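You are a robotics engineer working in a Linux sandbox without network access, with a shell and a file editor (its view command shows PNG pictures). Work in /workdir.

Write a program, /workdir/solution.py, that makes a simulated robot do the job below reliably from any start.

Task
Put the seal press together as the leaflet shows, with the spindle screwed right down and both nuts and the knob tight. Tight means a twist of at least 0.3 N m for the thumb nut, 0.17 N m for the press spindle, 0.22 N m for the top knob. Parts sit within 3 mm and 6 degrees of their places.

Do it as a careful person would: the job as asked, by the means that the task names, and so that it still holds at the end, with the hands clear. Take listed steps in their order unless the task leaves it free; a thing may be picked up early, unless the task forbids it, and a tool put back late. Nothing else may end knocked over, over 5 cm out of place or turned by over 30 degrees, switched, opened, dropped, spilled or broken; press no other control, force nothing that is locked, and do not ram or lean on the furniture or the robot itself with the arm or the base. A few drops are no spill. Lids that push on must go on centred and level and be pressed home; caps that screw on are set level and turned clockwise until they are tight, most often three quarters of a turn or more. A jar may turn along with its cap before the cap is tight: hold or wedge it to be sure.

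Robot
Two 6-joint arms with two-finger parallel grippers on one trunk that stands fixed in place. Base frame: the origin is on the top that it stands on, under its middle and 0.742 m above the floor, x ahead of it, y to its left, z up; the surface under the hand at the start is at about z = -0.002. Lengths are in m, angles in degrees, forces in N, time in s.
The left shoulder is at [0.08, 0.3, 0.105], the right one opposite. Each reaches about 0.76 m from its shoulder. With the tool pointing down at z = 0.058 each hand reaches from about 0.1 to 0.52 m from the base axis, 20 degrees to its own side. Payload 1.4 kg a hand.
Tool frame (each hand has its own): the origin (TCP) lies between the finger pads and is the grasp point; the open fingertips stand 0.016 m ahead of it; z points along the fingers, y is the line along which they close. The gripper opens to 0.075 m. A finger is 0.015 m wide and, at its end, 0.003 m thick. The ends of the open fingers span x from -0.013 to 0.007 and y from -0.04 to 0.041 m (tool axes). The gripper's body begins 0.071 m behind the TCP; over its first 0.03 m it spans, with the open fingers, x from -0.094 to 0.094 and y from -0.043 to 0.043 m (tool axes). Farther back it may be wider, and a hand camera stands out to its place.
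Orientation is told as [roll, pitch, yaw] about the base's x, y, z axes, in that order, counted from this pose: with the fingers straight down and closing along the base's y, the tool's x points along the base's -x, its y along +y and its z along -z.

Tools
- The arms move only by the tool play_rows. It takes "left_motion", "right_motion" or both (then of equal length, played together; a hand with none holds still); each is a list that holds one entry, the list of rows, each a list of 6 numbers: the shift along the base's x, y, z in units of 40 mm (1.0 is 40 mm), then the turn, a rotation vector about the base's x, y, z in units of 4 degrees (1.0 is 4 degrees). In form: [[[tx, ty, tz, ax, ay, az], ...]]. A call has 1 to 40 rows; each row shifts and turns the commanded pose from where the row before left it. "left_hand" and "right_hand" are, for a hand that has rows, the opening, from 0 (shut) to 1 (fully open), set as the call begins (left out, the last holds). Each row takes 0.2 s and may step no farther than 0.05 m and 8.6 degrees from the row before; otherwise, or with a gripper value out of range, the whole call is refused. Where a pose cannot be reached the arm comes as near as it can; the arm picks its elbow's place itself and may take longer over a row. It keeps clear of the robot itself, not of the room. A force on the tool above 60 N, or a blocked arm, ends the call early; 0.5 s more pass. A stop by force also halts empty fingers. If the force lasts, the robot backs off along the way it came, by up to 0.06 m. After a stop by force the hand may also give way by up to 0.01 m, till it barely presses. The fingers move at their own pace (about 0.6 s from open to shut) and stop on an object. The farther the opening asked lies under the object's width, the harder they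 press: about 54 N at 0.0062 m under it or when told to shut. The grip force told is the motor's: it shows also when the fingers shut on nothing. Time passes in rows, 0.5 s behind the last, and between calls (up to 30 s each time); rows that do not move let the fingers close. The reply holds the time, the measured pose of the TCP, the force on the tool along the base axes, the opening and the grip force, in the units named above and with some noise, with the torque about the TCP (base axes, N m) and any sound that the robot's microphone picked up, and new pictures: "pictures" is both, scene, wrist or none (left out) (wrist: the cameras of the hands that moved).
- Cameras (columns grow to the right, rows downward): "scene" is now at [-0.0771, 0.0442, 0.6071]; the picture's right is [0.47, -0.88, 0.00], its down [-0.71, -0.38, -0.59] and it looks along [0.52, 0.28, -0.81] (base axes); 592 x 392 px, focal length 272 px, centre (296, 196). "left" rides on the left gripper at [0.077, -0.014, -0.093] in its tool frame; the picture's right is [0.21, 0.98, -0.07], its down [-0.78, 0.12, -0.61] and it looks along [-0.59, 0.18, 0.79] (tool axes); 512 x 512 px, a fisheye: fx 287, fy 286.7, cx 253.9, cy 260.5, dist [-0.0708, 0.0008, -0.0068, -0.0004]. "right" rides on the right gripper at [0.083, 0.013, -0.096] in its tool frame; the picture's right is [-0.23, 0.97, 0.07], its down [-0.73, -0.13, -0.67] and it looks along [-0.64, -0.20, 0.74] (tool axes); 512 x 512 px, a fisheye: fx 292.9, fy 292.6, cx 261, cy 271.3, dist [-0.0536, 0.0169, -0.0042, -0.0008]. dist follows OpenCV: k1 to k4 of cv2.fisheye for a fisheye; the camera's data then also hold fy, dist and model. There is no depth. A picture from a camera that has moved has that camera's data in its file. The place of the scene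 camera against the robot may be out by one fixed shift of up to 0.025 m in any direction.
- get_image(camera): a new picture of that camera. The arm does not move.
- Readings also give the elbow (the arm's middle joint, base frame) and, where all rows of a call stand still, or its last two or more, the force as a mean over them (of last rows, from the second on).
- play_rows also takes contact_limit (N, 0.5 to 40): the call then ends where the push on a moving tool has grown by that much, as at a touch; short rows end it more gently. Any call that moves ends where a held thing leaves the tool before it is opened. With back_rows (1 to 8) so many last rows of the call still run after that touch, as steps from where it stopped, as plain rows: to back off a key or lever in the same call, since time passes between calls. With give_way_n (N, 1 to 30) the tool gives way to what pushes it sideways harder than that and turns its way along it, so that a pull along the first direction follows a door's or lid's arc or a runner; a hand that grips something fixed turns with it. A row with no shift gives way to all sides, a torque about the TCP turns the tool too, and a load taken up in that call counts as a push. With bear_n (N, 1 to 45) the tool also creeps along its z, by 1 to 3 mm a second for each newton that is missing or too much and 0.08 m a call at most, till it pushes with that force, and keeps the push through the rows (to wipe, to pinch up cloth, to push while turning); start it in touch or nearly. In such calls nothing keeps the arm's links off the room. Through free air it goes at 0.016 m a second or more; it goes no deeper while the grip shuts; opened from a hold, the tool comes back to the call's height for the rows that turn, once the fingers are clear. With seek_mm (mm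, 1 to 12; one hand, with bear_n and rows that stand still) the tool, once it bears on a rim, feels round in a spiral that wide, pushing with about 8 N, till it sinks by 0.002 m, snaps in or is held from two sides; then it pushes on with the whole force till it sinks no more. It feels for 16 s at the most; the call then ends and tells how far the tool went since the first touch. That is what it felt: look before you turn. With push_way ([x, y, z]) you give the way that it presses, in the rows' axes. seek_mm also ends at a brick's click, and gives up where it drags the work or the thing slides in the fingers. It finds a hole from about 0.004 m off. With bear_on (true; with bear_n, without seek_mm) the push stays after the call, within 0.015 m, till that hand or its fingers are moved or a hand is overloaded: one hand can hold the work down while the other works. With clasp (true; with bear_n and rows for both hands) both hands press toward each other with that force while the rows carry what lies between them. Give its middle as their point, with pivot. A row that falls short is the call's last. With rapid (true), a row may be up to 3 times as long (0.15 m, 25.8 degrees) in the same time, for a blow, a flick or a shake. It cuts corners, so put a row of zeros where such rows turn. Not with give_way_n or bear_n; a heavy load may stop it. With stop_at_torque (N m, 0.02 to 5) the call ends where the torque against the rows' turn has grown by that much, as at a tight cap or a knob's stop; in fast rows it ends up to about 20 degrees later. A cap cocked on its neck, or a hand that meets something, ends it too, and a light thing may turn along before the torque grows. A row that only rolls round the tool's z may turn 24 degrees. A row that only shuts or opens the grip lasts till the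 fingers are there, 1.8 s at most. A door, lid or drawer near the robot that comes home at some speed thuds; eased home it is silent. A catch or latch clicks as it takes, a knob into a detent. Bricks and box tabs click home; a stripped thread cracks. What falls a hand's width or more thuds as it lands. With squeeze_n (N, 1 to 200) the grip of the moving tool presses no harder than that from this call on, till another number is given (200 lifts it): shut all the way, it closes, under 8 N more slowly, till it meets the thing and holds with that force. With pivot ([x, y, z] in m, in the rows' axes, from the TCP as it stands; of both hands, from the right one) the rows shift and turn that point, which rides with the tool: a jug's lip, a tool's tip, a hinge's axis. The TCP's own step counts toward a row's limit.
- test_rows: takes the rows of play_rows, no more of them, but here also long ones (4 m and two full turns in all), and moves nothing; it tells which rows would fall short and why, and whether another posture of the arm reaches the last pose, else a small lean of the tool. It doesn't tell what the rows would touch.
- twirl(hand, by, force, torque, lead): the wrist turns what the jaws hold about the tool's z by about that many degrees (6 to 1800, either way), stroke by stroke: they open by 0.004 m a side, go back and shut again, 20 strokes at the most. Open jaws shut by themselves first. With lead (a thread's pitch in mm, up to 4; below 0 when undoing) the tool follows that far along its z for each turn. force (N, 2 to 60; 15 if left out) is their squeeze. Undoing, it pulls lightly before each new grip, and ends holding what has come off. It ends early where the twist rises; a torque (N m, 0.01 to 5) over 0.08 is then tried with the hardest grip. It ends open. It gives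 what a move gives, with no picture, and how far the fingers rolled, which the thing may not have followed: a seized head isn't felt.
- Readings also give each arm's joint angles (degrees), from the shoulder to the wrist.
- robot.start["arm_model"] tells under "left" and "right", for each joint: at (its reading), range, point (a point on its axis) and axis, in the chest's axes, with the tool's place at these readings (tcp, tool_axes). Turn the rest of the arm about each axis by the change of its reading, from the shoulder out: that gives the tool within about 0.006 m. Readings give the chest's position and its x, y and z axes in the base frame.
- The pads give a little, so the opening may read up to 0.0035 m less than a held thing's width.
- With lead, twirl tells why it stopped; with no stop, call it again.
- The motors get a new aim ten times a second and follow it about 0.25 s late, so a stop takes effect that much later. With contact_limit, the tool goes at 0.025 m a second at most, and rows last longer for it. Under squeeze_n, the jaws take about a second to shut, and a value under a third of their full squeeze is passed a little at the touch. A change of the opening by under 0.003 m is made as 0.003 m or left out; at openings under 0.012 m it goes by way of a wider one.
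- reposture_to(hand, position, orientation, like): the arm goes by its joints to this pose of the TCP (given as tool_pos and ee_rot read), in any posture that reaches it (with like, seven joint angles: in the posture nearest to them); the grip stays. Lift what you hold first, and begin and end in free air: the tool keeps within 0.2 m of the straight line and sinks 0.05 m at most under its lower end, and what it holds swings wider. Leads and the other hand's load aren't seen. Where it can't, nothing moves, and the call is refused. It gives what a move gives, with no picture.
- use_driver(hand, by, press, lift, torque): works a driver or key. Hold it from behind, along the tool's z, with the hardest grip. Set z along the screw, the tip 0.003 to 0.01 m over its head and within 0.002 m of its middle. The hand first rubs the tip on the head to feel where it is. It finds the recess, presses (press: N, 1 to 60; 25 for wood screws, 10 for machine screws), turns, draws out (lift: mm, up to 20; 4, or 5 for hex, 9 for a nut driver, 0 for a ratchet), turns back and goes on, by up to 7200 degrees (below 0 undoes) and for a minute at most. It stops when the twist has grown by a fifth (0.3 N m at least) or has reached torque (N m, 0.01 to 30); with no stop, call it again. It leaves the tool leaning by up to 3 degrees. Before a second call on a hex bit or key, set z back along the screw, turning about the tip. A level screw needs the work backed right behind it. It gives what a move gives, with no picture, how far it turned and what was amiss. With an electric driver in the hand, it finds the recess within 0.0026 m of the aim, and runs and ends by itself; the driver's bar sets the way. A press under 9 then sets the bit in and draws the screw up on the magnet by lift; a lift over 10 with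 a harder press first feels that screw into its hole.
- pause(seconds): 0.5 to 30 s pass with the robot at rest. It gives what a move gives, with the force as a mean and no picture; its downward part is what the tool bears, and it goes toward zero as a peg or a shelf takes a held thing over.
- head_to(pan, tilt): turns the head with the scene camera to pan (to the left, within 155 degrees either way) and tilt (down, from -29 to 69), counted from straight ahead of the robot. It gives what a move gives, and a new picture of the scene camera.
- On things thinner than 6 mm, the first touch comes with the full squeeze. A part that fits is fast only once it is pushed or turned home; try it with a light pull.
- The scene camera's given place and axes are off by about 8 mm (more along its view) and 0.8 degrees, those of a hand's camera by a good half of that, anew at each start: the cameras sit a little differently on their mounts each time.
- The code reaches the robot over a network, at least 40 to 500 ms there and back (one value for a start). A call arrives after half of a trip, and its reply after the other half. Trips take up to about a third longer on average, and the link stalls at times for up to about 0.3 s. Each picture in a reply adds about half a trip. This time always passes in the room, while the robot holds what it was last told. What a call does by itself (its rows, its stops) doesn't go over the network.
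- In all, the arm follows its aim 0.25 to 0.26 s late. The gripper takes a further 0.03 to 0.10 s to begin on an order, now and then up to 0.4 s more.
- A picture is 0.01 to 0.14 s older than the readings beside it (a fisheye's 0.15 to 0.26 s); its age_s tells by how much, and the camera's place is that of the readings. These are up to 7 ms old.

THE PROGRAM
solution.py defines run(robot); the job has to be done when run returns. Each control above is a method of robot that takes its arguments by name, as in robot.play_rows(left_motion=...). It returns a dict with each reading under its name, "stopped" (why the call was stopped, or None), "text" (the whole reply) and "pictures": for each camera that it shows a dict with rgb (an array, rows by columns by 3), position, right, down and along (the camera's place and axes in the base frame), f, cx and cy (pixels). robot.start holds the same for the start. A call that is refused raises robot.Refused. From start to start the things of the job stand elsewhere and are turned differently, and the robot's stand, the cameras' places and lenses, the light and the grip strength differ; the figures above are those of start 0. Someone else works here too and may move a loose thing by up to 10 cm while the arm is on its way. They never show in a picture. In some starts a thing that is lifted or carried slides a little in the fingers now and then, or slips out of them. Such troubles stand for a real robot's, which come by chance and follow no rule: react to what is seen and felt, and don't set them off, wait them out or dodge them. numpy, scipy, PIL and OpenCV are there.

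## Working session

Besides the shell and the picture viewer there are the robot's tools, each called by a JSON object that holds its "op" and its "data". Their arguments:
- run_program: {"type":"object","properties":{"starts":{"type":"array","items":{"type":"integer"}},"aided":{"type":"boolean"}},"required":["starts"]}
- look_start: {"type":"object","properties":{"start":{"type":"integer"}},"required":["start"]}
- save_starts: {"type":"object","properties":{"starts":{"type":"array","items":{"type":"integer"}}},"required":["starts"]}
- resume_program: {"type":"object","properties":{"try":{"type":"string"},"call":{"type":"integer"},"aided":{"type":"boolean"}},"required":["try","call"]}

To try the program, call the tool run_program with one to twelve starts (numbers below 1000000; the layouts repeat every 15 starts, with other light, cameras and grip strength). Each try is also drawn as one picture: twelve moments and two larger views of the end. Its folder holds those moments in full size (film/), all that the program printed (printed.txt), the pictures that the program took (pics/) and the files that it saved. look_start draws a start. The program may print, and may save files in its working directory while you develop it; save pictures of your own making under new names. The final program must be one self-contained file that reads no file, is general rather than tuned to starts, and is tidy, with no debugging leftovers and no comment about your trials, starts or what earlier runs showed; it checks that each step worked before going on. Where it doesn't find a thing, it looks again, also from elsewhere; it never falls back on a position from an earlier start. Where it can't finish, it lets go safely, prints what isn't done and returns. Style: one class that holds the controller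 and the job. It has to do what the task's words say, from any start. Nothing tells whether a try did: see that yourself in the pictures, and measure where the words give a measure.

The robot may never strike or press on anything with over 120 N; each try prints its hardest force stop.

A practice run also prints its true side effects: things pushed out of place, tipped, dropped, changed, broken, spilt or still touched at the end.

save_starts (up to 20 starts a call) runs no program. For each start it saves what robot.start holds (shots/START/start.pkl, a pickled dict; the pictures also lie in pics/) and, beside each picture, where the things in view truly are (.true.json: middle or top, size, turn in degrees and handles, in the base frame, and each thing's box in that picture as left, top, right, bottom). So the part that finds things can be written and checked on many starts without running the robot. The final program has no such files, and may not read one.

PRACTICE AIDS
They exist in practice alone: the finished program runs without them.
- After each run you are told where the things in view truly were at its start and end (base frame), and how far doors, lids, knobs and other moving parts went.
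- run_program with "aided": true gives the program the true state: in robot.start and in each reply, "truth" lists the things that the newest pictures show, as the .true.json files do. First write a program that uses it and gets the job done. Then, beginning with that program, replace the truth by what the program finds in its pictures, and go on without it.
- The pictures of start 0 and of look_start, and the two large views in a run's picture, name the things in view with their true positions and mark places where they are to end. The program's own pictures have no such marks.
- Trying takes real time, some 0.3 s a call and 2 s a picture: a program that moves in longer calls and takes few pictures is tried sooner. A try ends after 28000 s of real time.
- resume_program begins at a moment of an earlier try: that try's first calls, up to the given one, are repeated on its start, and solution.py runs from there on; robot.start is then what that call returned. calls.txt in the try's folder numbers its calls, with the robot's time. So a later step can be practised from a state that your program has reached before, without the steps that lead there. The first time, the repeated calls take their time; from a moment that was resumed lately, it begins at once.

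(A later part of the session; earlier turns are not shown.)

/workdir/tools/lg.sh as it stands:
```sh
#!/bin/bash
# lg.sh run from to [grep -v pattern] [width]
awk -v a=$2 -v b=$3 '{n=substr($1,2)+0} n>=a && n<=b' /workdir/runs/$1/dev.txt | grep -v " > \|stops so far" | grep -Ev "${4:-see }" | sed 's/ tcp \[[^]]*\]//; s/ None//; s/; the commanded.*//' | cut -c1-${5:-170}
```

{"op": "run_program", "data": {"starts": [30,31,32,33,35,36,37,38,39,40,41,42], "aided": true}}

```text
start 30: the program ran to its end; ended at 1263 s after 692 calls; force stops 1, the hardest at 60 N; side effects: none; picture: runs/018_start30/film.png
truly, at the start (base frame, m): counter die middle [0.233, 0.085, 0.006], turned -48.0 degrees; spring sleeve middle [0.654, 0.193, 0.014], turned -17.0 degrees; spring sleeve middle [0.098, -0.004, 0.014], turned 104.0 degrees; die plate middle [0.244, 0.224, 0.014], turned 58.0 degrees; press bridge middle [0.612, 0.515, 0.008], turned 173.0 degrees; fly arm middle [0.314, -0.038, 0.01], turned -122.0 degrees; thumb nut middle [0.473, 0.364, 0.005], turned 141.0 degrees; thumb nut middle [0.06, 0.137, 0.005], turned 29.0 degrees; press spindle middle [0.186, 0.02, 0.034], turned -139.0 degrees; top knob middle [0.415, 0.289, 0.011], turned 62.0 degrees; spindle block middle [0.186, 0.02, 0.014], turned -150.0 degrees; leaflet middle [0.685, 0.015, 0.139], turned -132.0 degrees
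truly, at the end (base frame, m): counter die middle [0.37, 0.166, 0.021], turned -38.0 degrees; spring sleeve middle [0.33, 0.126, 0.034], turned -91.0 degrees; die plate middle [0.371, 0.165, 0.052], turned 44.0 degrees; press bridge middle [0.371, 0.167, 0.086], turned -136.0 degrees; fly arm middle [0.371, 0.167, 0.128], turned 48.0 degrees; thumb nut middle [0.33, 0.126, 0.1], turned 111.0 degrees; thumb nut middle [0.412, 0.206, 0.1], turned 133.0 degrees; press spindle middle [0.371, 0.167, 0.1], turned -40.0 degrees; top knob middle [0.371, 0.167, 0.138], turned -31.0 degrees; spindle block middle [0.187, 0.018, 0.014], turned -151.0 degrees
The seal press is put together.

start 31: the program ran to its end; ended at 1656 s after 770 calls; force stops 0; side effects: none; picture: runs/018_start31/film.png
truly, at the start (base frame, m): counter die middle [0.079, 0.157, 0.009], turned 40.0 degrees; spring sleeve middle [0.565, -0.179, 0.017], turned 21.0 degrees; spring sleeve middle [0.189, -0.006, 0.017], turned 43.0 degrees; die plate middle [0.686, -0.294, 0.017], turned 41.0 degrees; press bridge middle [0.246, 0.065, 0.011], turned -41.0 degrees; fly arm middle [0.318, -0.29, 0.013], turned -78.0 degrees; thumb nut middle [0.469, -0.275, 0.008], turned -36.0 degrees; thumb nut middle [0.516, -0.345, 0.008], turned -39.0 degrees; press spindle middle [0.518, -0.103, 0.016], turned -153.0 degrees; top knob middle [0.198, -0.162, 0.014], turned -78.0 degrees; spindle block middle [0.556, -0.268, 0.018], turned -26.0 degrees; leaflet middle [0.59, 0.079, 0.141], turned -45.0 degrees
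truly, at the end (base frame, m): counter die middle [0.385, -0.164, 0.026], turned -31.0 degrees; spring sleeve middle [0.433, -0.209, 0.041], turned 30.0 degrees; spring sleeve middle [0.338, -0.12, 0.041], turned 116.0 degrees; die plate middle [0.387, -0.164, 0.062], turned -43.0 degrees; press bridge middle [0.385, -0.164, 0.1], turned 137.0 degrees; fly arm middle [0.385, -0.163, 0.149], turned -84.0 degrees; thumb nut middle [0.434, -0.209, 0.116], turned -84.0 degrees; thumb nut middle [0.338, -0.119, 0.116], turned -27.0 degrees; press spindle middle [0.385, -0.164, 0.117], turned -174.0 degrees; top knob middle [0.385, -0.164, 0.16], turned 176.0 degrees; spindle block middle [0.556, -0.268, 0.018], turned -26.0 degrees
Trouble: the fingers met something at the nut.
Trouble: the spindle is not in the fingers.
Trouble: the fly arm does not go home.
The seal press is put together.

start 32: the program ran to its end; ended at 1343 s after 728 calls; force stops 0; side effects: none; picture: runs/018_start32/film.png
truly, at the start (base frame, m): counter die middle [0.285, -0.45, 0.0], turned -60.0 degrees; spring sleeve middle [0.129, 0.124, 0.008], turned 12.0 degrees; spring sleeve middle [0.202, -0.15, 0.008], turned 24.0 degrees; die plate middle [0.205, 0.199, 0.008], turned -66.0 degrees; press bridge middle [0.407, 0.152, 0.002], turned 68.0 degrees; fly arm middle [0.435, -0.304, 0.004], turned -74.0 degrees; thumb nut middle [0.182, -0.206, -0.001], turned -84.0 degrees; thumb nut middle [0.217, -0.393, -0.001], turned -99.0 degrees; press spindle middle [0.275, -0.291, 0.006], turned 162.0 degrees; top knob middle [0.329, -0.026, 0.005], turned 150.0 degrees; spindle block middle [0.322, -0.36, 0.008], turned -39.0 degrees; leaflet middle [0.59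, -0.272, 0.126], turned -86.0 degrees
truly, at the end (base frame, m): counter die middle [0.281, -0.162, 0.016], turned -3.0 degrees; spring sleeve middle [0.281, -0.103, 0.029], turned -58.0 degrees; spring sleeve middle [0.282, -0.224, 0.029], turned -6.0 degrees; die plate middle [0.282, -0.163, 0.049], turned -90.0 degrees; press bridge middle [0.281, -0.163, 0.084], turned 91.0 degrees; fly arm middle [0.281, -0.162, 0.128], turned 124.0 degrees; thumb nut middle [0.281, -0.223, 0.098], turned 43.0 degrees; thumb nut middle [0.281, -0.102, 0.098], turned 170.0 degrees; press spindle middle [0.281, -0.163, 0.099], turned 36.0 degrees; top knob middle [0.281, -0.163, 0.138], turned 96.0 degrees; spindle block middle [0.322, -0.36, 0.008], turned -39.0 degrees; leaflet middle [0.59, -0.272, 0.126], turned -86.0 degrees
Trouble: the sleeve is not where it was.
Trouble: the right arm did not arrive (stopped in row 6 (right hand): the held thing left the tool; the commanded pose is now the measured one).
Trouble: the right arm did not arrive (stopped in row 5 (right hand): the held thing left the tool; the commanded pose is now the measured one).
Trouble: the right arm did not arrive (stopped in row 5 (right hand): the held thing left the tool; the commanded pose is now the measured one).
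The seal press is put together.

start 33: the program ran to its end; ended at 1280 s after 665 calls; force stops 0; side effects: none; picture: runs/018_start33/film.png
truly, at the start (base frame, m): counter die middle [0.211, -0.237, 0.007], turned -135.0 degrees; spring sleeve middle [0.346, -0.497, 0.015], turned 87.0 degrees; spring sleeve middle [0.163, 0.009, 0.015], turned -61.0 degrees; die plate middle [0.43, -0.106, 0.015], turned -154.0 degrees; press bridge middle [0.222, 0.254, 0.009], turned -57.0 degrees; fly arm middle [0.49, -0.261, 0.011], turned -96.0 degrees; thumb nut middle [0.314, 0.162, 0.006], turned -79.0 degrees; thumb nut middle [0.191, -0.397, 0.006], turned -86.0 degrees; press spindle middle [0.327, -0.386, 0.013], turned 143.0 degrees; top knob middle [0.086, 0.015, 0.012], turned 138.0 degrees; spindle block middle [0.37, -0.282, 0.015], turned -81.0 degrees; leaflet middle [0.622, -0.007, 0.122], turned -84.0 degrees
truly, at the end (base frame, m): counter die middle [0.309, -0.097, 0.023], turned -107.0 degrees; spring sleeve middle [0.304, -0.033, 0.038], turned 179.0 degrees; spring sleeve middle [0.316, -0.161, 0.038], turned 153.0 degrees; die plate middle [0.31, -0.097, 0.058], turned -84.0 degrees; press bridge middle [0.31, -0.097, 0.096], turned -84.0 degrees; fly arm middle [0.31, -0.097, 0.143], turned -116.0 degrees; thumb nut middle [0.316, -0.161, 0.111], turned 88.0 degrees; thumb nut middle [0.304, -0.033, 0.111], turned -167.0 degrees; press spindle middle [0.31, -0.097, 0.112], turned -116.0 degrees; top knob middle [0.31, -0.097, 0.153], turned -157.0 degrees; spindle block middle [0.37, -0.282, 0.015], turned -81.0 degrees
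Trouble: the spindle is not in the fingers.
Trouble: the spindle does not sit home.
The seal press is put together.

start 35: the program ran to its end; ended at 460 s after 267 calls; force stops 0; side effects: none; picture: runs/018_start35/film.png
truly, at the start (base frame, m): counter die middle [0.387, -0.062, 0.003], turned 96.0 degrees; spring sleeve middle [0.611, -0.351, 0.011], turned 87.0 degrees; spring sleeve middle [0.348, 0.103, 0.011], turned 4.0 degrees; die plate middle [0.212, -0.172, 0.011], turned -55.0 degrees; press bridge middle [0.235, 0.207, 0.005], turned 44.0 degrees; fly arm middle [0.516, -0.134, 0.008], turned -43.0 degrees; thumb nut middle [0.408, -0.155, 0.002], turned -49.0 degrees; thumb nut middle [0.353, -0.292, 0.002], turned -6.0 degrees; press spindle middle [0.446, -0.263, 0.033], turned 62.0 degrees; top knob middle [0.239, 0.016, 0.008], turned 142.0 degrees; spindle block middle [0.446, -0.263, 0.012], turned -39.0 degrees; leaflet middle [0.54, 0.13, 0.121], turned -52.0 degrees
truly, at the end (base frame, m): counter die middle [0.311, -0.131, 0.019], turned 83.0 degrees; spring sleeve middle [0.272, -0.082, 0.033], turned 141.0 degrees; spring sleeve middle [0.349, -0.179, 0.033], turned -141.0 degrees; die plate middle [0.31, -0.13, 0.053], turned 128.0 degrees; press bridge middle [0.31, -0.13, 0.088], turned 129.0 degrees; fly arm middle [0.516, -0.134, 0.008], turned -43.0 degrees; thumb nut middle [0.408, -0.155, 0.002], turned -49.0 degrees; thumb nut middle [0.353, -0.292, 0.002], turned -6.0 degrees; press spindle middle [0.446, -0.263, 0.033], turned 62.0 degrees; top knob middle [0.239, 0.016, 0.008], turned 142.0 degrees; spindle block middle [0.446, -0.263, 0.012], turned -39.0 degrees
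Trouble: the nut is out of reach.
Trouble: the nut is out of reach.
Trouble: the nut is out of reach.
Trouble: the nut is out of reach.
Trouble: the nut is out of reach.
Trouble: the nut is out of reach.
Trouble: the nut is out of reach.
Trouble: the nut is out of reach.
Stopped: the nut could not be fitted. Not fitted: nut, nut, spindle, fly arm, knob

start 36: the program ran to its end; ended at 1233 s after 623 calls; force stops 0; side effects: none; picture: runs/018_start36/film.png
truly, at the start (base frame, m): counter die middle [0.391, 0.502, 0.002], turned -108.0 degrees; spring sleeve middle [0.128, 0.117, 0.009], turned 46.0 degrees; spring sleeve middle [0.246, -0.142, 0.009], turned 171.0 degrees; die plate middle [0.119, 0.528, 0.009], turned 140.0 degrees; press bridge middle [0.198, 0.405, 0.004], turned 167.0 degrees; fly arm middle [0.37, 0.152, 0.006], turned 125.0 degrees; thumb nut middle [0.132, -0.017, 0.001], turned -54.0 degrees; thumb nut middle [0.246, 0.011, 0.001], turned 98.0 degrees; press spindle middle [0.325, -0.035, 0.03], turned -30.0 degrees; top knob middle [0.396, 0.306, 0.006], turned 93.0 degrees; leaflet middle [0.599, 0.12, 0.135], turned -88.0 degrees; spindle block middle [0.325, -0.035, 0.01], turned -55.0 degrees
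truly, at the end (base frame, m): counter die middle [0.262, 0.192, 0.017], turned -148.0 degrees; spring sleeve middle [0.263, 0.133, 0.03], turned 73.0 degrees; spring sleeve middle [0.263, 0.251, 0.03], turned -104.0 degrees; die plate middle [0.262, 0.192, 0.049], turned -91.0 degrees; press bridge middle [0.263, 0.192, 0.084], turned 90.0 degrees; fly arm middle [0.263, 0.192, 0.127], turned -132.0 degrees; thumb nut middle [0.263, 0.251, 0.098], turned 111.0 degrees; thumb nut middle [0.262, 0.133, 0.098], turned -157.0 degrees; press spindle middle [0.263, 0.192, 0.099], turned -132.0 degrees; top knob middle [0.263, 0.192, 0.137], turned -149.0 degrees; spindle block middle [0.327, -0.037, 0.01], turned -54.0 degrees
Trouble: the bridge does not go home.
The seal press is put together.

start 37: the program ran to its end; ended at 188 s after 107 calls; force stops 0; side effects: none; picture: runs/018_start37/film.png
truly, at the start (base frame, m): counter die middle [0.469, -0.339, 0.007], turned -168.0 degrees; spring sleeve middle [0.114, -0.125, 0.015], turned 160.0 degrees; spring sleeve middle [0.714, -0.287, 0.015], turned -159.0 degrees; die plate middle [0.148, 0.004, 0.015], turned -56.0 degrees; press bridge middle [0.224, 0.128, 0.009], turned -61.0 degrees; fly arm middle [0.27, -0.292, 0.011], turned -52.0 degrees; thumb nut middle [0.295, -0.194, 0.006], turned -138.0 degrees; thumb nut middle [0.449, -0.117, 0.006], turned 138.0 degrees; press spindle middle [0.536, -0.175, 0.014], turned -16.0 degrees; top knob middle [0.324, -0.031, 0.012], turned 123.0 degrees; spindle block middle [0.505, -0.255, 0.016], turned -47.0 degrees; leaflet middle [0.62, 0.058, 0.126], turned -46.0 degrees
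truly, at the end (base frame, m): counter die middle [0.338, -0.14, 0.023], turned -86.0 degrees; spring sleeve middle [0.386, -0.183, 0.038], turned 117.0 degrees; spring sleeve middle [0.714, -0.287, 0.015], turned -159.0 degrees; die plate middle [0.148, 0.004, 0.015], turned -56.0 degrees; press bridge middle [0.224, 0.128, 0.009], turned -61.0 degrees; fly arm middle [0.27, -0.292, 0.011], turned -52.0 degrees; thumb nut middle [0.295, -0.194, 0.006], turned -138.0 degrees; thumb nut middle [0.449, -0.117, 0.006], turned 138.0 degrees; press spindle middle [0.536, -0.175, 0.014], turned -16.0 degrees; top knob middle [0.324, -0.031, 0.012], turned 123.0 degrees; spindle block middle [0.505, -0.255, 0.016], turned -47.0 degrees
Trouble: the sleeve is out of reach.
Trouble: the sleeve is out of reach.
Trouble: the sleeve is out of reach.
Trouble: the sleeve is out of reach.
Trouble: the sleeve is out of reach.
Trouble: the sleeve is out of reach.
Trouble: the sleeve is out of reach.
Trouble: the sleeve is out of reach.
Stopped: the sleeve could not be fitted. Not fitted: sleeve, plate, bridge, nut, nut, spindle, fly arm, knob

start 38: the program ran to its end; ended at 1427 s after 692 calls; force stops 0; side effects: none; picture: runs/018_start38/film.png
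truly, at the start (base frame, m): counter die middle [0.62, -0.306, -0.001], turned 92.0 degrees; spring sleeve middle [0.172, -0.124, 0.007], turned -172.0 degrees; spring sleeve middle [0.237, 0.183, 0.007], turned -78.0 degrees; die plate middle [0.255, 0.071, 0.007], turned 94.0 degrees; press bridge middle [0.412, -0.039, 0.001], turned 21.0 degrees; fly arm middle [0.64, -0.176, 0.003], turned 127.0 degrees; thumb nut middle [0.36, -0.267, -0.002], turned 170.0 degrees; thumb nut middle [0.333, -0.333, -0.002], turned 118.0 degrees; press spindle middle [0.487, -0.093, 0.027], turned 66.0 degrees; top knob middle [0.252, -0.24, 0.004], turned 144.0 degrees; spindle block middle [0.487, -0.093, 0.007], turned -25.0 degrees; leaflet middle [0.581, 0.097, 0.123], turned -42.0 degrees
truly, at the end (base frame, m): counter die middle [0.315, -0.12, 0.014], turned 127.0 degrees; spring sleeve middle [0.356, -0.161, 0.027], turned 126.0 degrees; spring sleeve middle [0.275, -0.08, 0.027], turned -92.0 degrees; die plate middle [0.315, -0.12, 0.045], turned -44.0 degrees; press bridge middle [0.315, -0.12, 0.079], turned -44.0 degrees; fly arm middle [0.315, -0.119, 0.121], turned 124.0 degrees; thumb nut middle [0.356, -0.161, 0.093], turned 13.0 degrees; thumb nut middle [0.274, -0.08, 0.093], turned 73.0 degrees; press spindle middle [0.315, -0.12, 0.093], turned -145.0 degrees; top knob middle [0.315, -0.12, 0.131], turned 88.0 degrees
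Trouble: the sleeve is not where it was.
Trouble: the bridge does not go home.
The seal press is put together.

start 39: the program ran to its end; ended at 1772 s after 1080 calls; force stops 1, the hardest at 60 N; side effects: none; picture: runs/018_start39/film.png
truly, at the start (base frame, m): counter die middle [0.137, 0.217, 0.001], turned -115.0 degrees; spring sleeve middle [0.322, 0.116, 0.009], turned -2.0 degrees; spring sleeve middle [0.178, -0.019, 0.009], turned 123.0 degrees; die plate middle [0.363, 0.521, 0.009], turned -5.0 degrees; press bridge middle [0.672, 0.302, 0.003], turned 101.0 degrees; fly arm middle [0.181, 0.356, 0.006], turned -49.0 degrees; thumb nut middle [0.297, 0.418, 0.0], turned 141.0 degrees; thumb nut middle [0.128, 0.07, 0.0], turned -145.0 degrees; press spindle middle [0.395, 0.113, 0.008], turned 157.0 degrees; top knob middle [0.439, 0.325, 0.006], turned 68.0 degrees; leaflet middle [0.537, 0.022, 0.115], turned -137.0 degrees; spindle block middle [0.209, 0.074, 0.01], turned -145.0 degrees
truly, at the end (base frame, m): counter die middle [0.332, 0.232, 0.017], turned -152.0 degrees; spring sleeve middle [0.286, 0.188, 0.032], turned 9.0 degrees; die plate middle [0.332, 0.23, 0.052], turned 44.0 degrees; press bridge middle [0.332, 0.231, 0.088], turned -137.0 degrees; fly arm middle [0.333, 0.231, 0.135], turned 7.0 degrees; thumb nut middle [0.286, 0.188, 0.104], turned 23.0 degrees; thumb nut middle [0.378, 0.274, 0.104], turned -120.0 degrees; press spindle middle [0.332, 0.231, 0.105], turned 97.0 degrees; top knob middle [0.332, 0.231, 0.145], turned -129.0 degrees; spindle block middle [0.225, 0.074, 0.01], turned -135.0 degrees
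Trouble: the spindle is not in the fingers.
Trouble: the spindle does not catch its thread.
The seal press is put together.

start 40: the program ran to its end; ended at 1139 s after 641 calls; force stops 0; side effects: none; picture: runs/018_start40/film.png
truly, at the start (base frame, m): counter die middle [0.096, 0.003, 0.005], turned -123.0 degrees; spring sleeve middle [0.167, 0.353, 0.013], turned -7.0 degrees; spring sleeve middle [0.654, 0.269, 0.013], turned 40.0 degrees; die plate middle [0.517, 0.397, 0.013], turned 158.0 degrees; press bridge middle [0.4, 0.494, 0.007], turned -173.0 degrees; fly arm middle [0.205, -0.097, 0.009], turned 61.0 degrees; thumb nut middle [0.17, 0.127, 0.004], turned 145.0 degrees; thumb nut middle [0.091, 0.115, 0.004], turned -99.0 degrees; press spindle middle [0.316, 0.027, 0.034], turned -170.0 degrees; top knob middle [0.255, 0.252, 0.01], turned 85.0 degrees; spindle block middle [0.316, 0.027, 0.013], turned -156.0 degrees; leaflet middle [0.596, 0.014, 0.139], turned -135.0 degrees
truly, at the end (base frame, m): counter die middle [0.317, 0.211, 0.021], turned -106.0 degrees; spring sleeve middle [0.273, 0.167, 0.035], turned -126.0 degrees; die plate middle [0.317, 0.211, 0.055], turned -135.0 degrees; press bridge middle [0.317, 0.211, 0.091], turned -135.0 degrees; fly arm middle [0.317, 0.211, 0.136], turned -155.0 degrees; thumb nut middle [0.273, 0.167, 0.106], turned -108.0 degrees; thumb nut middle [0.361, 0.254, 0.106], turned 70.0 degrees; press spindle middle [0.317, 0.211, 0.106], turned 109.0 degrees; top knob middle [0.317, 0.211, 0.147], turned -164.0 degrees; spindle block middle [0.318, 0.023, 0.013], turned -155.0 degrees
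Trouble: the sleeve does not go home.
The seal press is put together.

start 41: the program ran to its end; ended at 749 s after 387 calls; force stops 0; side effects: none; picture: runs/018_start41/film.png
truly, at the start (base frame, m): counter die middle [0.524, -0.326, 0.009], turned 15.0 degrees; spring sleeve middle [0.133, -0.016, 0.017], turned 29.0 degrees; spring sleeve middle [0.669, -0.254, 0.017], turned 30.0 degrees; die plate middle [0.308, 0.097, 0.017], turned 152.0 degrees; press bridge middle [0.115, -0.135, 0.011], turned 148.0 degrees; fly arm middle [0.468, -0.057, 0.014], turned 168.0 degrees; thumb nut middle [0.192, 0.053, 0.008], turned 45.0 degrees; thumb nut middle [0.571, -0.267, 0.008], turned -21.0 degrees; press spindle middle [0.596, -0.141, 0.016], turned 15.0 degrees; top knob middle [0.246, 0.244, 0.014], turned -96.0 degrees; spindle block middle [0.494, -0.224, 0.018], turned -17.0 degrees; leaflet middle [0.553, 0.114, 0.134], turned -42.0 degrees
truly, at the end (base frame, m): counter die middle [0.337, -0.133, 0.026], turned 62.0 degrees; spring sleeve middle [0.387, -0.175, 0.04], turned -22.0 degrees; spring sleeve middle [0.289, -0.091, 0.04], turned 45.0 degrees; die plate middle [0.338, -0.134, 0.061], turned -41.0 degrees; press bridge middle [0.337, -0.133, 0.099], turned -41.0 degrees; fly arm middle [0.468, -0.057, 0.014], turned 168.0 degrees; thumb nut middle [0.387, -0.175, 0.114], turned 9.0 degrees; thumb nut middle [0.289, -0.091, 0.114], turned -43.0 degrees; press spindle middle [0.593, -0.136, 0.016], turned 90.0 degrees; top knob middle [0.246, 0.244, 0.014], turned -96.0 degrees; spindle block middle [0.494, -0.224, 0.018], turned -17.0 degrees
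Trouble: the spindle is out of reach.
Trouble: the spindle is out of reach.
Trouble: the spindle is out of reach.
Trouble: the spindle is out of reach.
Trouble: the spindle is out of reach.
Trouble: the spindle is out of reach.
Trouble: the spindle is out of reach.
Trouble: the spindle is out of reach.
Stopped: the spindle could not be fitted. Not fitted: spindle, fly arm, knob

start 42: the program ran to its end; ended at 3746 s after 2112 calls; force stops 0; side effects: none; picture: runs/018_start42/film.png
truly, at the start (base frame, m): counter die middle [0.521, -0.504, 0.005], turned 30.0 degrees; spring sleeve middle [0.174, 0.084, 0.013], turned -28.0 degrees; die plate middle [0.448, -0.115, 0.013], turned -54.0 degrees; press bridge middle [0.165, -0.096, 0.007], turned -152.0 degrees; fly arm middle [0.738, -0.32, 0.01], turned -104.0 degrees; thumb nut middle [0.258, -0.364, 0.004], turned 70.0 degrees; thumb nut middle [0.07, 0.048, 0.004], turned -2.0 degrees; press spindle middle [0.514, -0.43, 0.012], turned -81.0 degrees; top knob middle [0.256, 0.004, 0.01], turned 149.0 degrees; spindle block middle [0.533, -0.35, 0.014], turned -73.0 degrees; leaflet middle [0.587, -0.007, 0.133], turned -54.0 degrees
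truly, at the end (base frame, m): counter die middle [0.355, -0.209, 0.021], turned 68.0 degrees; spring sleeve middle [0.317, -0.162, 0.035], turned 169.0 degrees; spring sleeve middle [0.393, -0.258, 0.035], turned -91.0 degrees; die plate middle [0.354, -0.21, 0.055], turned -50.0 degrees; press bridge middle [0.354, -0.21, 0.09], turned 129.0 degrees; fly arm middle [0.738, -0.32, 0.01], turned -104.0 degrees; thumb nut middle [0.394, -0.257, 0.105], turned -52.0 degrees; thumb nut middle [0.266, -0.244, 0.004], turned 44.0 degrees; press spindle middle [0.514, -0.43, 0.012], turned -81.0 degrees; top knob middle [0.256, 0.004, 0.01], turned 149.0 degrees; spindle block middle [0.533, -0.35, 0.014], turned -73.0 degrees
Trouble: the right arm did not arrive (stopped in row 5 (right hand): the held thing left the tool; the commanded pose is now the measured one).
Trouble: the nut does not catch its thread.
Trouble: the nut does not catch its thread.
Trouble: the nut is not in the fingers.
Trouble: the nut does not catch its thread.
Trouble: the nut does not catch its thread.
Trouble: the nut does not catch its thread.
Trouble: the nut does not catch its thread.
Stopped: the nut could not be fitted. Not fitted: nut, spindle, fly arm, knob
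```

```bash
cd /workdir && for d in runs/018_*; do grep -E "!!!|STOPPED|TEXT|Traceback" $d/dev.txt | grep -v "twist has\|torque" | awk -v d=${d: -2} '{k=$3$4$5$6$7$8$9; if(k!=last) print d, substr($0,1,150); last=k}'; grep "MARK end" $d/dev.txt | cut -c1-60 ; done
```

```text
30 [469 819s]    STOPPED play_rows stopped in row 20 (left hand): the force on the tool passed its limit at 60 N (the readings are from after the stop); 
[692 1262s] === MARK end cpu 60 wall 1329
31 [324 651s] !!! TROUBLE the fingers met something at the nut @ step>fetch>take>seize
31 [441 943s] !!! TROUBLE the spindle is not in the fingers @ step>fetch>take>seize>check_grip
31 [611 1308s] !!! TROUBLE the fly arm does not go home @ step>fit>push_home
[770 1656s] === MARK end cpu 99 wall 1674
32 [52 89s] !!! TROUBLE the sleeve is not where it was @ step>fetch>take>seize
32 [118 181s]  STOPPED play_rows stopped in row 6 (right hand): the held thing left the tool; the commanded pose is now the measured one
32 [118 181s] !!! TROUBLE the right arm did not arrive (stopped in row 6 (right hand): the held thing left the tool; the commanded pose is now the measur
32 [452 776s]   STOPPED play_rows stopped in row 5 (right hand): the held thing left the tool; the commanded pose is now the measured one
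32 [452 776s] !!! TROUBLE the right arm did not arrive (stopped in row 5 (right hand): the held thing left the tool; the commanded pose is now the measur
32 [617 1130s]  STOPPED play_rows stopped in row 5 (right hand): the held thing left the tool; the commanded pose is now the measured one
32 [617 1130s] !!! TROUBLE the right arm did not arrive (stopped in row 5 (right hand): the held thing left the tool; the commanded pose is now the measu
[728 1343s] === MARK end cpu 131 wall 1402
33 [417 753s]   STOPPED play_rows stopped in row 1 (right hand): the held thing left the tool; the commanded pose is now the measured one
33 [427 778s] !!! TROUBLE the spindle is not in the fingers @ step>fit>start_thread>hover>sight_load>check_grip
33 [470 902s]   STOPPED play_rows stopped in row 2 (right hand): the held thing left the tool; the commanded pose is now the measured one
33 [487 921s] !!! TROUBLE the spindle does not sit home @ step
[665 1280s] === MARK end cpu 62 wall 1383
35 [252 417s] !!! TROUBLE the nut is out of reach @ step>fetch>rake
[267 460s] === MARK end cpu 89 wall 514
36 [225 374s] !!! TROUBLE the bridge does not go home @ step>fit>push_home
[623 1233s] === MARK end cpu 60 wall 1267
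37 [92 146s] !!! TROUBLE the sleeve is out of reach @ step>fetch>rake
[107 188s] === MARK end cpu 42 wall 215
38 [94 167s] !!! TROUBLE the sleeve is not where it was @ step>fetch>take>seize
38 [225 389s] !!! TROUBLE the bridge does not go home @ step>fit>push_home
[692 1427s] === MARK end cpu 82 wall 1482
39 [431 839s]    STOPPED play_rows stopped in row 1 (left hand): the force on the tool passed its limit at 60 N (the readings are from after the stop); t
39 [433 841s] !!! TROUBLE the spindle is not in the fingers @ step>fetch>take>sight_load>check_grip
39 [793 1246s] !!! TROUBLE the spindle does not catch its thread @ step>fit>start_thread
[1080 1772s] === MARK end cpu 140 wall 1901
40 [136 200s] !!! TROUBLE the sleeve does not go home @ step>fit>push_home
40 [343 535s]    TEXT ["left hand out of reach approached as far as the arm can: row 1 (row 1: the arm would meet the robot's body; short by 0.01 m and 3
[641 1139s] === MARK end cpu 56 wall 1230
41 [287 497s]   TEXT ["right hand out of reach approached as far as the arm can: row 1 (row 1: the arm can't take that pose from this posture; short by 0
41 [372 702s] !!! TROUBLE the spindle is out of reach @ step>fetch>rake
[387 749s] === MARK end cpu 75 wall 762
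42 [306 472s]  STOPPED play_rows stopped in row 5 (right hand): the held thing left the tool; the commanded pose is now the measured one
42 [306 472s] !!! TROUBLE the right arm did not arrive (stopped in row 5 (right hand): the held thing left the tool; the commanded pose is now the measur
42 [593 1006s] !!! TROUBLE the nut does not catch its thread @ step>fit>start_thread
42 [905 1574s]   STOPPED play_rows stopped in row 4 (right hand): the held thing left the tool; the commanded pose is now the measured one
42 [906 1575s] !!! TROUBLE the nut is not in the fingers @ step>fetch>take>sight_load>check_grip
42 [1203 2113s] !!! TROUBLE the nut does not catch its thread @ step>fit>start_thread
42 [2109 3741s]  STOPPED play_rows stopped in row 17 (right hand): the held thing left the tool; the commanded pose is now the measured one
42 [2109 3741s]  TEXT ['heard: thud']
[2112 3746s] === MARK end cpu 111 wall 4721
```

```bash
cd /workdir && tools/lg.sh 018_start30 455 476 "see |off \[" 190; echo; tools/lg.sh 018_start33 396 428 "see |off \[" 190; echo; tools/lg.sh 018_start33 462 490 "see [^s]|off \[" 170
```

```text
[467 812s]   < is_fast False w 27.7 F [-2.5 0.2 -12.5] M [-0.25 -0.58 0.08] part [1.8 1.8 90.] tilt [0.6 -0.6] yaw -60.3 [0.371 0.167 0.11] yaw 168.0 tilt 0
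[469 819s]    STOPPED play_rows stopped in row 20 (left hand): the force on the tool passed its limit at 60 N (the readings are from after the stop)
[474 833s]   < hover w 28.1 F [2.9 -1.0 -1.7] M [-0.06 0.07 0.04] part [-0.8 1. 109.] tilt [0.2 -0.1] yaw 90.2 [0.37 0.166 0.128] yaw -36.0 tilt 1

[400 725s]   < seize w 31.5 F [-20.5 -2.4 35.5] M [-2.48 3.27 -0.96] part [-280.5 -42. 14.7] tilt [-22.9 52.5] yaw -42.7 [0.353 -0.398 0.013] yaw -57.0 tilt 90
[402 728s]  < take w 31.5 F [0.4 0.2 -6.0] M [0.06 -0.02 -0.05] part [-285.1 -23.6 35.6] tilt [-27.3 50.4] yaw -66.9 [0.336 -0.406 0.036] yaw -52.0 tilt 89
[402 728s] < fetch w 31.5 F [0.4 0.2 -6.0] M [0.06 -0.02 -0.05] part [-285.1 -23.6 35.6] tilt [-27.3 50.4] yaw -66.9 [0.336 -0.406 0.036] yaw -52.0 tilt 89
[408 743s]   < hover w 31.1 F [-0.1 0.4 -0.6] M [-0.14 0.03 -0.04] part [0.3 -0.5 109.6] tilt [-0.1 0.8] yaw 0.5 [0.311 -0.1 0.144] yaw -102.0 tilt 4
[417 753s]   STOPPED play_rows stopped in row 1 (right hand): the held thing left the tool
[423 762s]   < is_fast False w 0.0 F [-2.9 -4.6 -3.8] M [-0.06 -0.04 -0.04] part [-18.8 6.9 94.] tilt [1. -3.6] yaw -135.8 [0.31 -0.097 0.126] yaw -130.0 tilt 0
[427 778s] !!! TROUBLE the spindle is not in the fingers @ step>fit>start_thread>hover>sight_load>check_grip

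[466 895s]  STOPPED play_rows stopped in row 3 (right hand): the torque grew by the amount asked
[470 902s]   STOPPED play_rows stopped in row 2 (right hand): the held thing left the tool
[484 916s]  < tighten (-0.7854,True) w 44.4 F [0.1 0.7 0.1] M [0.03 -0.01 0.04] [0.31 -0.097 0.116] yaw -12.0 tilt 0
[485 917s] < screw_down w 44.4 F [-3.7 -2.7 -3.5] M [0.06 -0.03 -0.04] [0.31 -0.097 0.116] yaw -12.0 tilt 0
[487 921s]  see spindle OK sc 0.73 sh 1.00 len 308 d 0.18 chi 6 [0.8 0.4 5.5 -0.4 -0.8 -3.3] err [2. -0.9 0.8] true [0.31 -0.097 0.116] yaw -12.0 tilt 0
[487 921s] < height_on_seat 0.0040 w 75.0 F [0.3 -1.0 2.0] M [-0.01 0.0 -0.07] [0.31 -0.097 0.116] yaw -12.0 tilt 0
[487 921s] !!! TROUBLE the spindle does not sit home @ step
[487 921s] === MARK recovered cpu 52 wall 985
[489 923s]  see spindle OK sc 0.72 sh 1.00 len 299 d 0.18 chi 1 [0.4 0.5 1.6 -0.1 -0.4 -1.] err [1.6 -1.4 1.9] true [0.31 -0.097 0.116] yaw -12.0 tilt 0
[489 923s] < height_on_seat 0.0051 w 75.0 F [-2.4 -0.3 -1.4] M [0.01 0.0 0.02] [0.31 -0.097 0.116] yaw -12.0 tilt 0
```

```bash
cd /workdir/tools && cat d2.py | head -12; python3 d2.py 018_start33 408 418 | cut -c1-200; python3 d2.py 018_start33 456 484 | cut -c1-200
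```

```text
from sol import *
import sys
run=sys.argv[1];a,b=map(int,sys.argv[2:4])
L=pickle.load(open(f'../runs/{run}/log.pkl','rb'))
for i in range(a,min(b,len(L))):
    n,k,r=L[i];h=[h for h in HANDS if h+'_motion' in k]
    if not h: continue
    h=h[0];R=np.array(k[h+'_motion'][0]);d=R[:,:3].sum(0)*40
    m=(np.array(r[h+'_tool_pos'])-L[i-1][2][h+'_tool_pos'])/MM
    print(i,f"{r['time']-L[i-1][2]['time']:.1f}s",len(R),'cmd',d.round(1),round(R[:,5].sum()*4),'got',m.round(1),'F',r[h+'_force'],'M',r[h+'_ft_torque'],'w',r[h+'_grip_width'],k.get(h+'_hand',''),'pic'*('pictures' in k),'yaw',r[h+'_ee_rot'][2],[(t['yaw']) for t in r.get('truth') or [] if norm(np.subtract(t['centre'],r[h+'_tool_pos']))<.04 and t['name'] in('thumb nut','press spindle','top knob')])
408 0.9s 1 cmd [0. 0. 0.] 0 got [0.2 0.1 0.1] F [-0.1, 0.4, -0.6] M [-0.14, 0.03, -0.04] w 0.0311  pic yaw 95.0 [-102.0]
409 1.3s 1 cmd [-0.2 -0.1 -1.1] 0 got [ 0.2  0.  -0.4] F [0.0, 0.4, -0.9] M [-0.13, 0.05, -0.01] w 0.0311   yaw 95.0 [-102.0]
410 0.9s 1 cmd [-0.1 -0.1 -1.3] 0 got [-0.6 -0.2 -2.1] F [1.2, 0.0, -0.6] M [-0.11, 0.04, -0.05] w 0.0311   yaw 94.9 [-102.0]
411 1.0s 1 cmd [-0.1 -0.  -1.4] 0 got [ 0.   0.2 -1.8] F [4.2, 0.2, -0.7] M [-0.13, 0.02, -0.04] w 0.0311   yaw 94.9 [-102.0]
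412 0.9s 1 cmd [-0.1 -0.  -1.5] 0 got [-0.1  0.  -2.4] F [3.3, -0.8, -0.4] M [-0.13, 0.05, -0.04] w 0.0311   yaw 95.3 [-102.0]
413 1.0s 1 cmd [-0.1 -0.  -1.7] 0 got [-0.2  0.5 -1.7] F [3.3, 0.0, -0.5] M [-0.12, 0.02, -0.04] w 0.0311   yaw 95.4 [-102.0]
414 0.9s 1 cmd [-0.  -0.  -1.8] 0 got [-0.1 -0.2 -1.9] F [4.2, -1.1, -0.7] M [-0.16, 0.05, -0.03] w 0.0311   yaw 95.4 [-102.0]
415 0.9s 1 cmd [-0.  -0.  -1.9] 0 got [-0.2 -0.7 -2.4] F [3.1, -0.1, -0.3] M [-0.12, 0.05, -0.02] w 0.0311   yaw 95.1 [-102.0]
416 1.0s 1 cmd [-0. -0. -2.] 0 got [ 0.3  0.1 -1.8] F [3.4, 0.1, -0.8] M [-0.13, 0.04, -0.03] w 0.0311   yaw 95.2 [-102.0]
417 1.5s 1 cmd [-0.  -0.  -2.1] 0 got [  1.9 -10.    0.7] F [3.2, -2.9, 8.0] M [0.01, 0.01, 0.01] w 0.0   yaw 94.8 [-115.0]
456 4.7s 20 cmd [5.  0.6 0.7] 236 got [3.6 1.4 0. ] F [2.8, 3.2, 0.2] M [-0.07, -0.01, -0.02] w 0.0437   yaw 156.7 [131.0]
457 1.5s 1 cmd [0. 0. 0.] 0 got [-0.4 -1.9 -0.2] F [2.1, 2.5, -0.4] M [-0.34, 0.19, -0.05] w 0.0317 0.0  yaw 157.9 [131.0]
458 5.9s 20 cmd [-2.4 -5.5 -2.4] -236 got [-3.3 -5.1 -3. ] F [1.6, 1.1, 1.0] M [-0.06, -0.06, 0.04] w 0.0315   yaw -75.3 [-104.0]
459 1.2s 1 cmd [0. 0. 0.] 0 got [ 0.8  1.6 -0.2] F [-0.7, -0.8, -1.2] M [0.0, 0.07, 0.05] w 0.0446 0.5887389398126797  yaw -76.8 [-104.0]
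460 4.7s 20 cmd [5.7 0.8 2. ] 236 got [5.3 0.8 3.5] F [2.0, 2.8, 1.5] M [0.02, 0.06, -0.06] w 0.0446   yaw 156.6 [-104.0]
461 1.7s 1 cmd [0. 0. 0.] 0 got [ 0.4  0.6 -0.5] F [-2.0, -1.7, 0.3] M [-0.05, -0.03, -0.04] w 0.0317 0.0  yaw 158.1 [-104.0]
462 6.0s 20 cmd [-8.   3.  -3.9] -236 got [-8.1  1.5 -3.2] F [2.7, 1.4, 2.3] M [0.08, -0.26, 0.02] w 0.0317   yaw -74.9 [22.0]
463 1.1s 1 cmd [0. 0. 0.] 0 got [ 2.   0.9 -0.1] F [1.7, 1.5, 1.1] M [-0.02, -0.01, 0.06] w 0.0437 0.5887389398126797  yaw -76.4 [21.0]
464 4.8s 20 cmd [5.  0.6 0.7] 236 got [ 6.8 -2.5  1.9] F [2.2, 2.9, 3.0] M [0.03, 0.01, -0.05] w 0.0437   yaw 156.6 [50.0]
465 1.7s 1 cmd [0. 0. 0.] 0 got [-0.3  0.4 -0.2] F [2.1, 1.4, 3.1] M [-0.08, 0.0, -0.06] w 0.032 0.0  yaw 158.1 [50.0]
466 1.3s 20 cmd [-7.3  0.9 -2.6] -236 got [-0.4 -0.2  0.5] F [1.1, 0.8, 2.2] M [0.36, -0.18, -0.04] w 0.032   yaw 153.1 [47.0]
467 1.2s 1 cmd [0. 0. 0.] 0 got [-1.6 -3.   0.5] F [0.9, 1.8, 1.9] M [0.02, 0.0, -0.07] w 0.0437 0.5887389398126797  yaw 154.3 [48.0]
468 3.1s 9 cmd [-2.8 -3.6 -1.1] -89 got [ 0.   3.7 -1.6] F [0.7, 1.9, 1.5] M [0.04, 0.04, 1.14] w 0.0476   yaw 72.4 [48.0]
469 0.9s 1 cmd [0. 0. 0.] 0 got [ 0.6 -1.1  0.1] F [2.4, 4.8, 5.1] M [-0.05, -0.12, 1.62] w 0.0462 0.0  yaw 74.1 [48.0]
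470 1.8s 2 cmd [ 2.1 -4.3  1.1] -11 got [-0.7 -1.6  1.8] F [1.2, -0.2, 2.9] M [0.12, 0.32, -0.09] w 0.0315   yaw 56.4 [46.0]
471 0.9s 1 cmd [-0.6  1.5 -1.3] 1 got [ 0.1  0.1 -0.2] F [-5.6, -2.3, -0.2] M [-0.2, -0.32, 0.01] w 0.0315   yaw 56.8 [46.0]
472 0.9s 1 cmd [-1.   0.5 -0. ] -6 got [-0.3  0.3  0. ] F [-3.4, -4.6, 0.2] M [0.15, -0.17, 0.02] w 0.0315   yaw 53.7 [43.0]
473 1.0s 1 cmd [-0.2 -0.1 -0. ] -5 got [ 0.1 -0.7 -0.1] F [-1.9, -1.2, 1.4] M [-0.27, 0.01, 0.07] w 0.0315   yaw 48.3 [38.0]
474 0.9s 1 cmd [-0.2 -0.1 -0. ] -5 got [-0.2  0.5 -0.3] F [-3.8, -4.1, 0.6] M [0.15, -0.18, 0.06] w 0.0315   yaw 43.6 [33.0]
475 0.9s 1 cmd [-0.1  0.1  0.3] -5 got [-0.2 -0.2  0. ] F [5.7, 3.0, 5.4] M [-0.2, 0.2, 0.07] w 0.0315   yaw 38.5 [28.0]
476 0.9s 1 cmd [1.4 1.2 0.8] -5 got [ 0.2 -0.6  0.1] F [3.6, 2.2, 1.9] M [-0.06, -0.2, 0.06] w 0.0315   yaw 33.5 [23.0]
477 1.0s 1 cmd [ 0.4  0.4 -0.2] -5 got [-0.5  0.3 -0.1] F [5.4, 3.6, 3.4] M [-0.17, 0.12, 0.05] w 0.0315   yaw 28.7 [18.0]
478 0.9s 1 cmd [-0.2 -0.  -0.1] -5 got [-0.2  0.  -0.5] F [5.3, 3.3, 5.7] M [-0.22, 0.25, 0.11] w 0.0315   yaw 23.7 [13.0]
479 1.0s 1 cmd [-0.2 -0.  -0.1] -5 got [ 0.  -0.1 -0.1] F [-1.5, -3.0, 0.0] M [0.26, -0.03, 0.13] w 0.0315   yaw 19.4 [9.0]
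480 0.9s 1 cmd [-0.2 -0.  -0.1] -5 got [-0.4 -0.5  0.3] F [4.5, 2.8, 4.0] M [-0.29, 0.29, 0.12] w 0.0315   yaw 14.2 [4.0]
481 0.9s 1 cmd [-0.2  0.  -0.1] -5 got [-0.5  0.4 -0.1] F [1.9, 0.2, 0.2] M [0.34, -0.07, 0.14] w 0.0315   yaw 9.7 [-1.0]
482 0.9s 1 cmd [-0.2  0.  -0.1] -5 got [ 0.1 -0.6 -0.1] F [4.2, 1.1, 2.5] M [-0.04, 0.03, 0.21] w 0.0315   yaw 4.8 [-6.0]
483 0.9s 1 cmd [-0.2  0.  -0.1] -5 got [-0.3 -0.1 -0.1] F [5.0, 2.5, 4.4] M [-0.27, 0.32, 0.34] w 0.0315   yaw 0.0 [-10.0]
```

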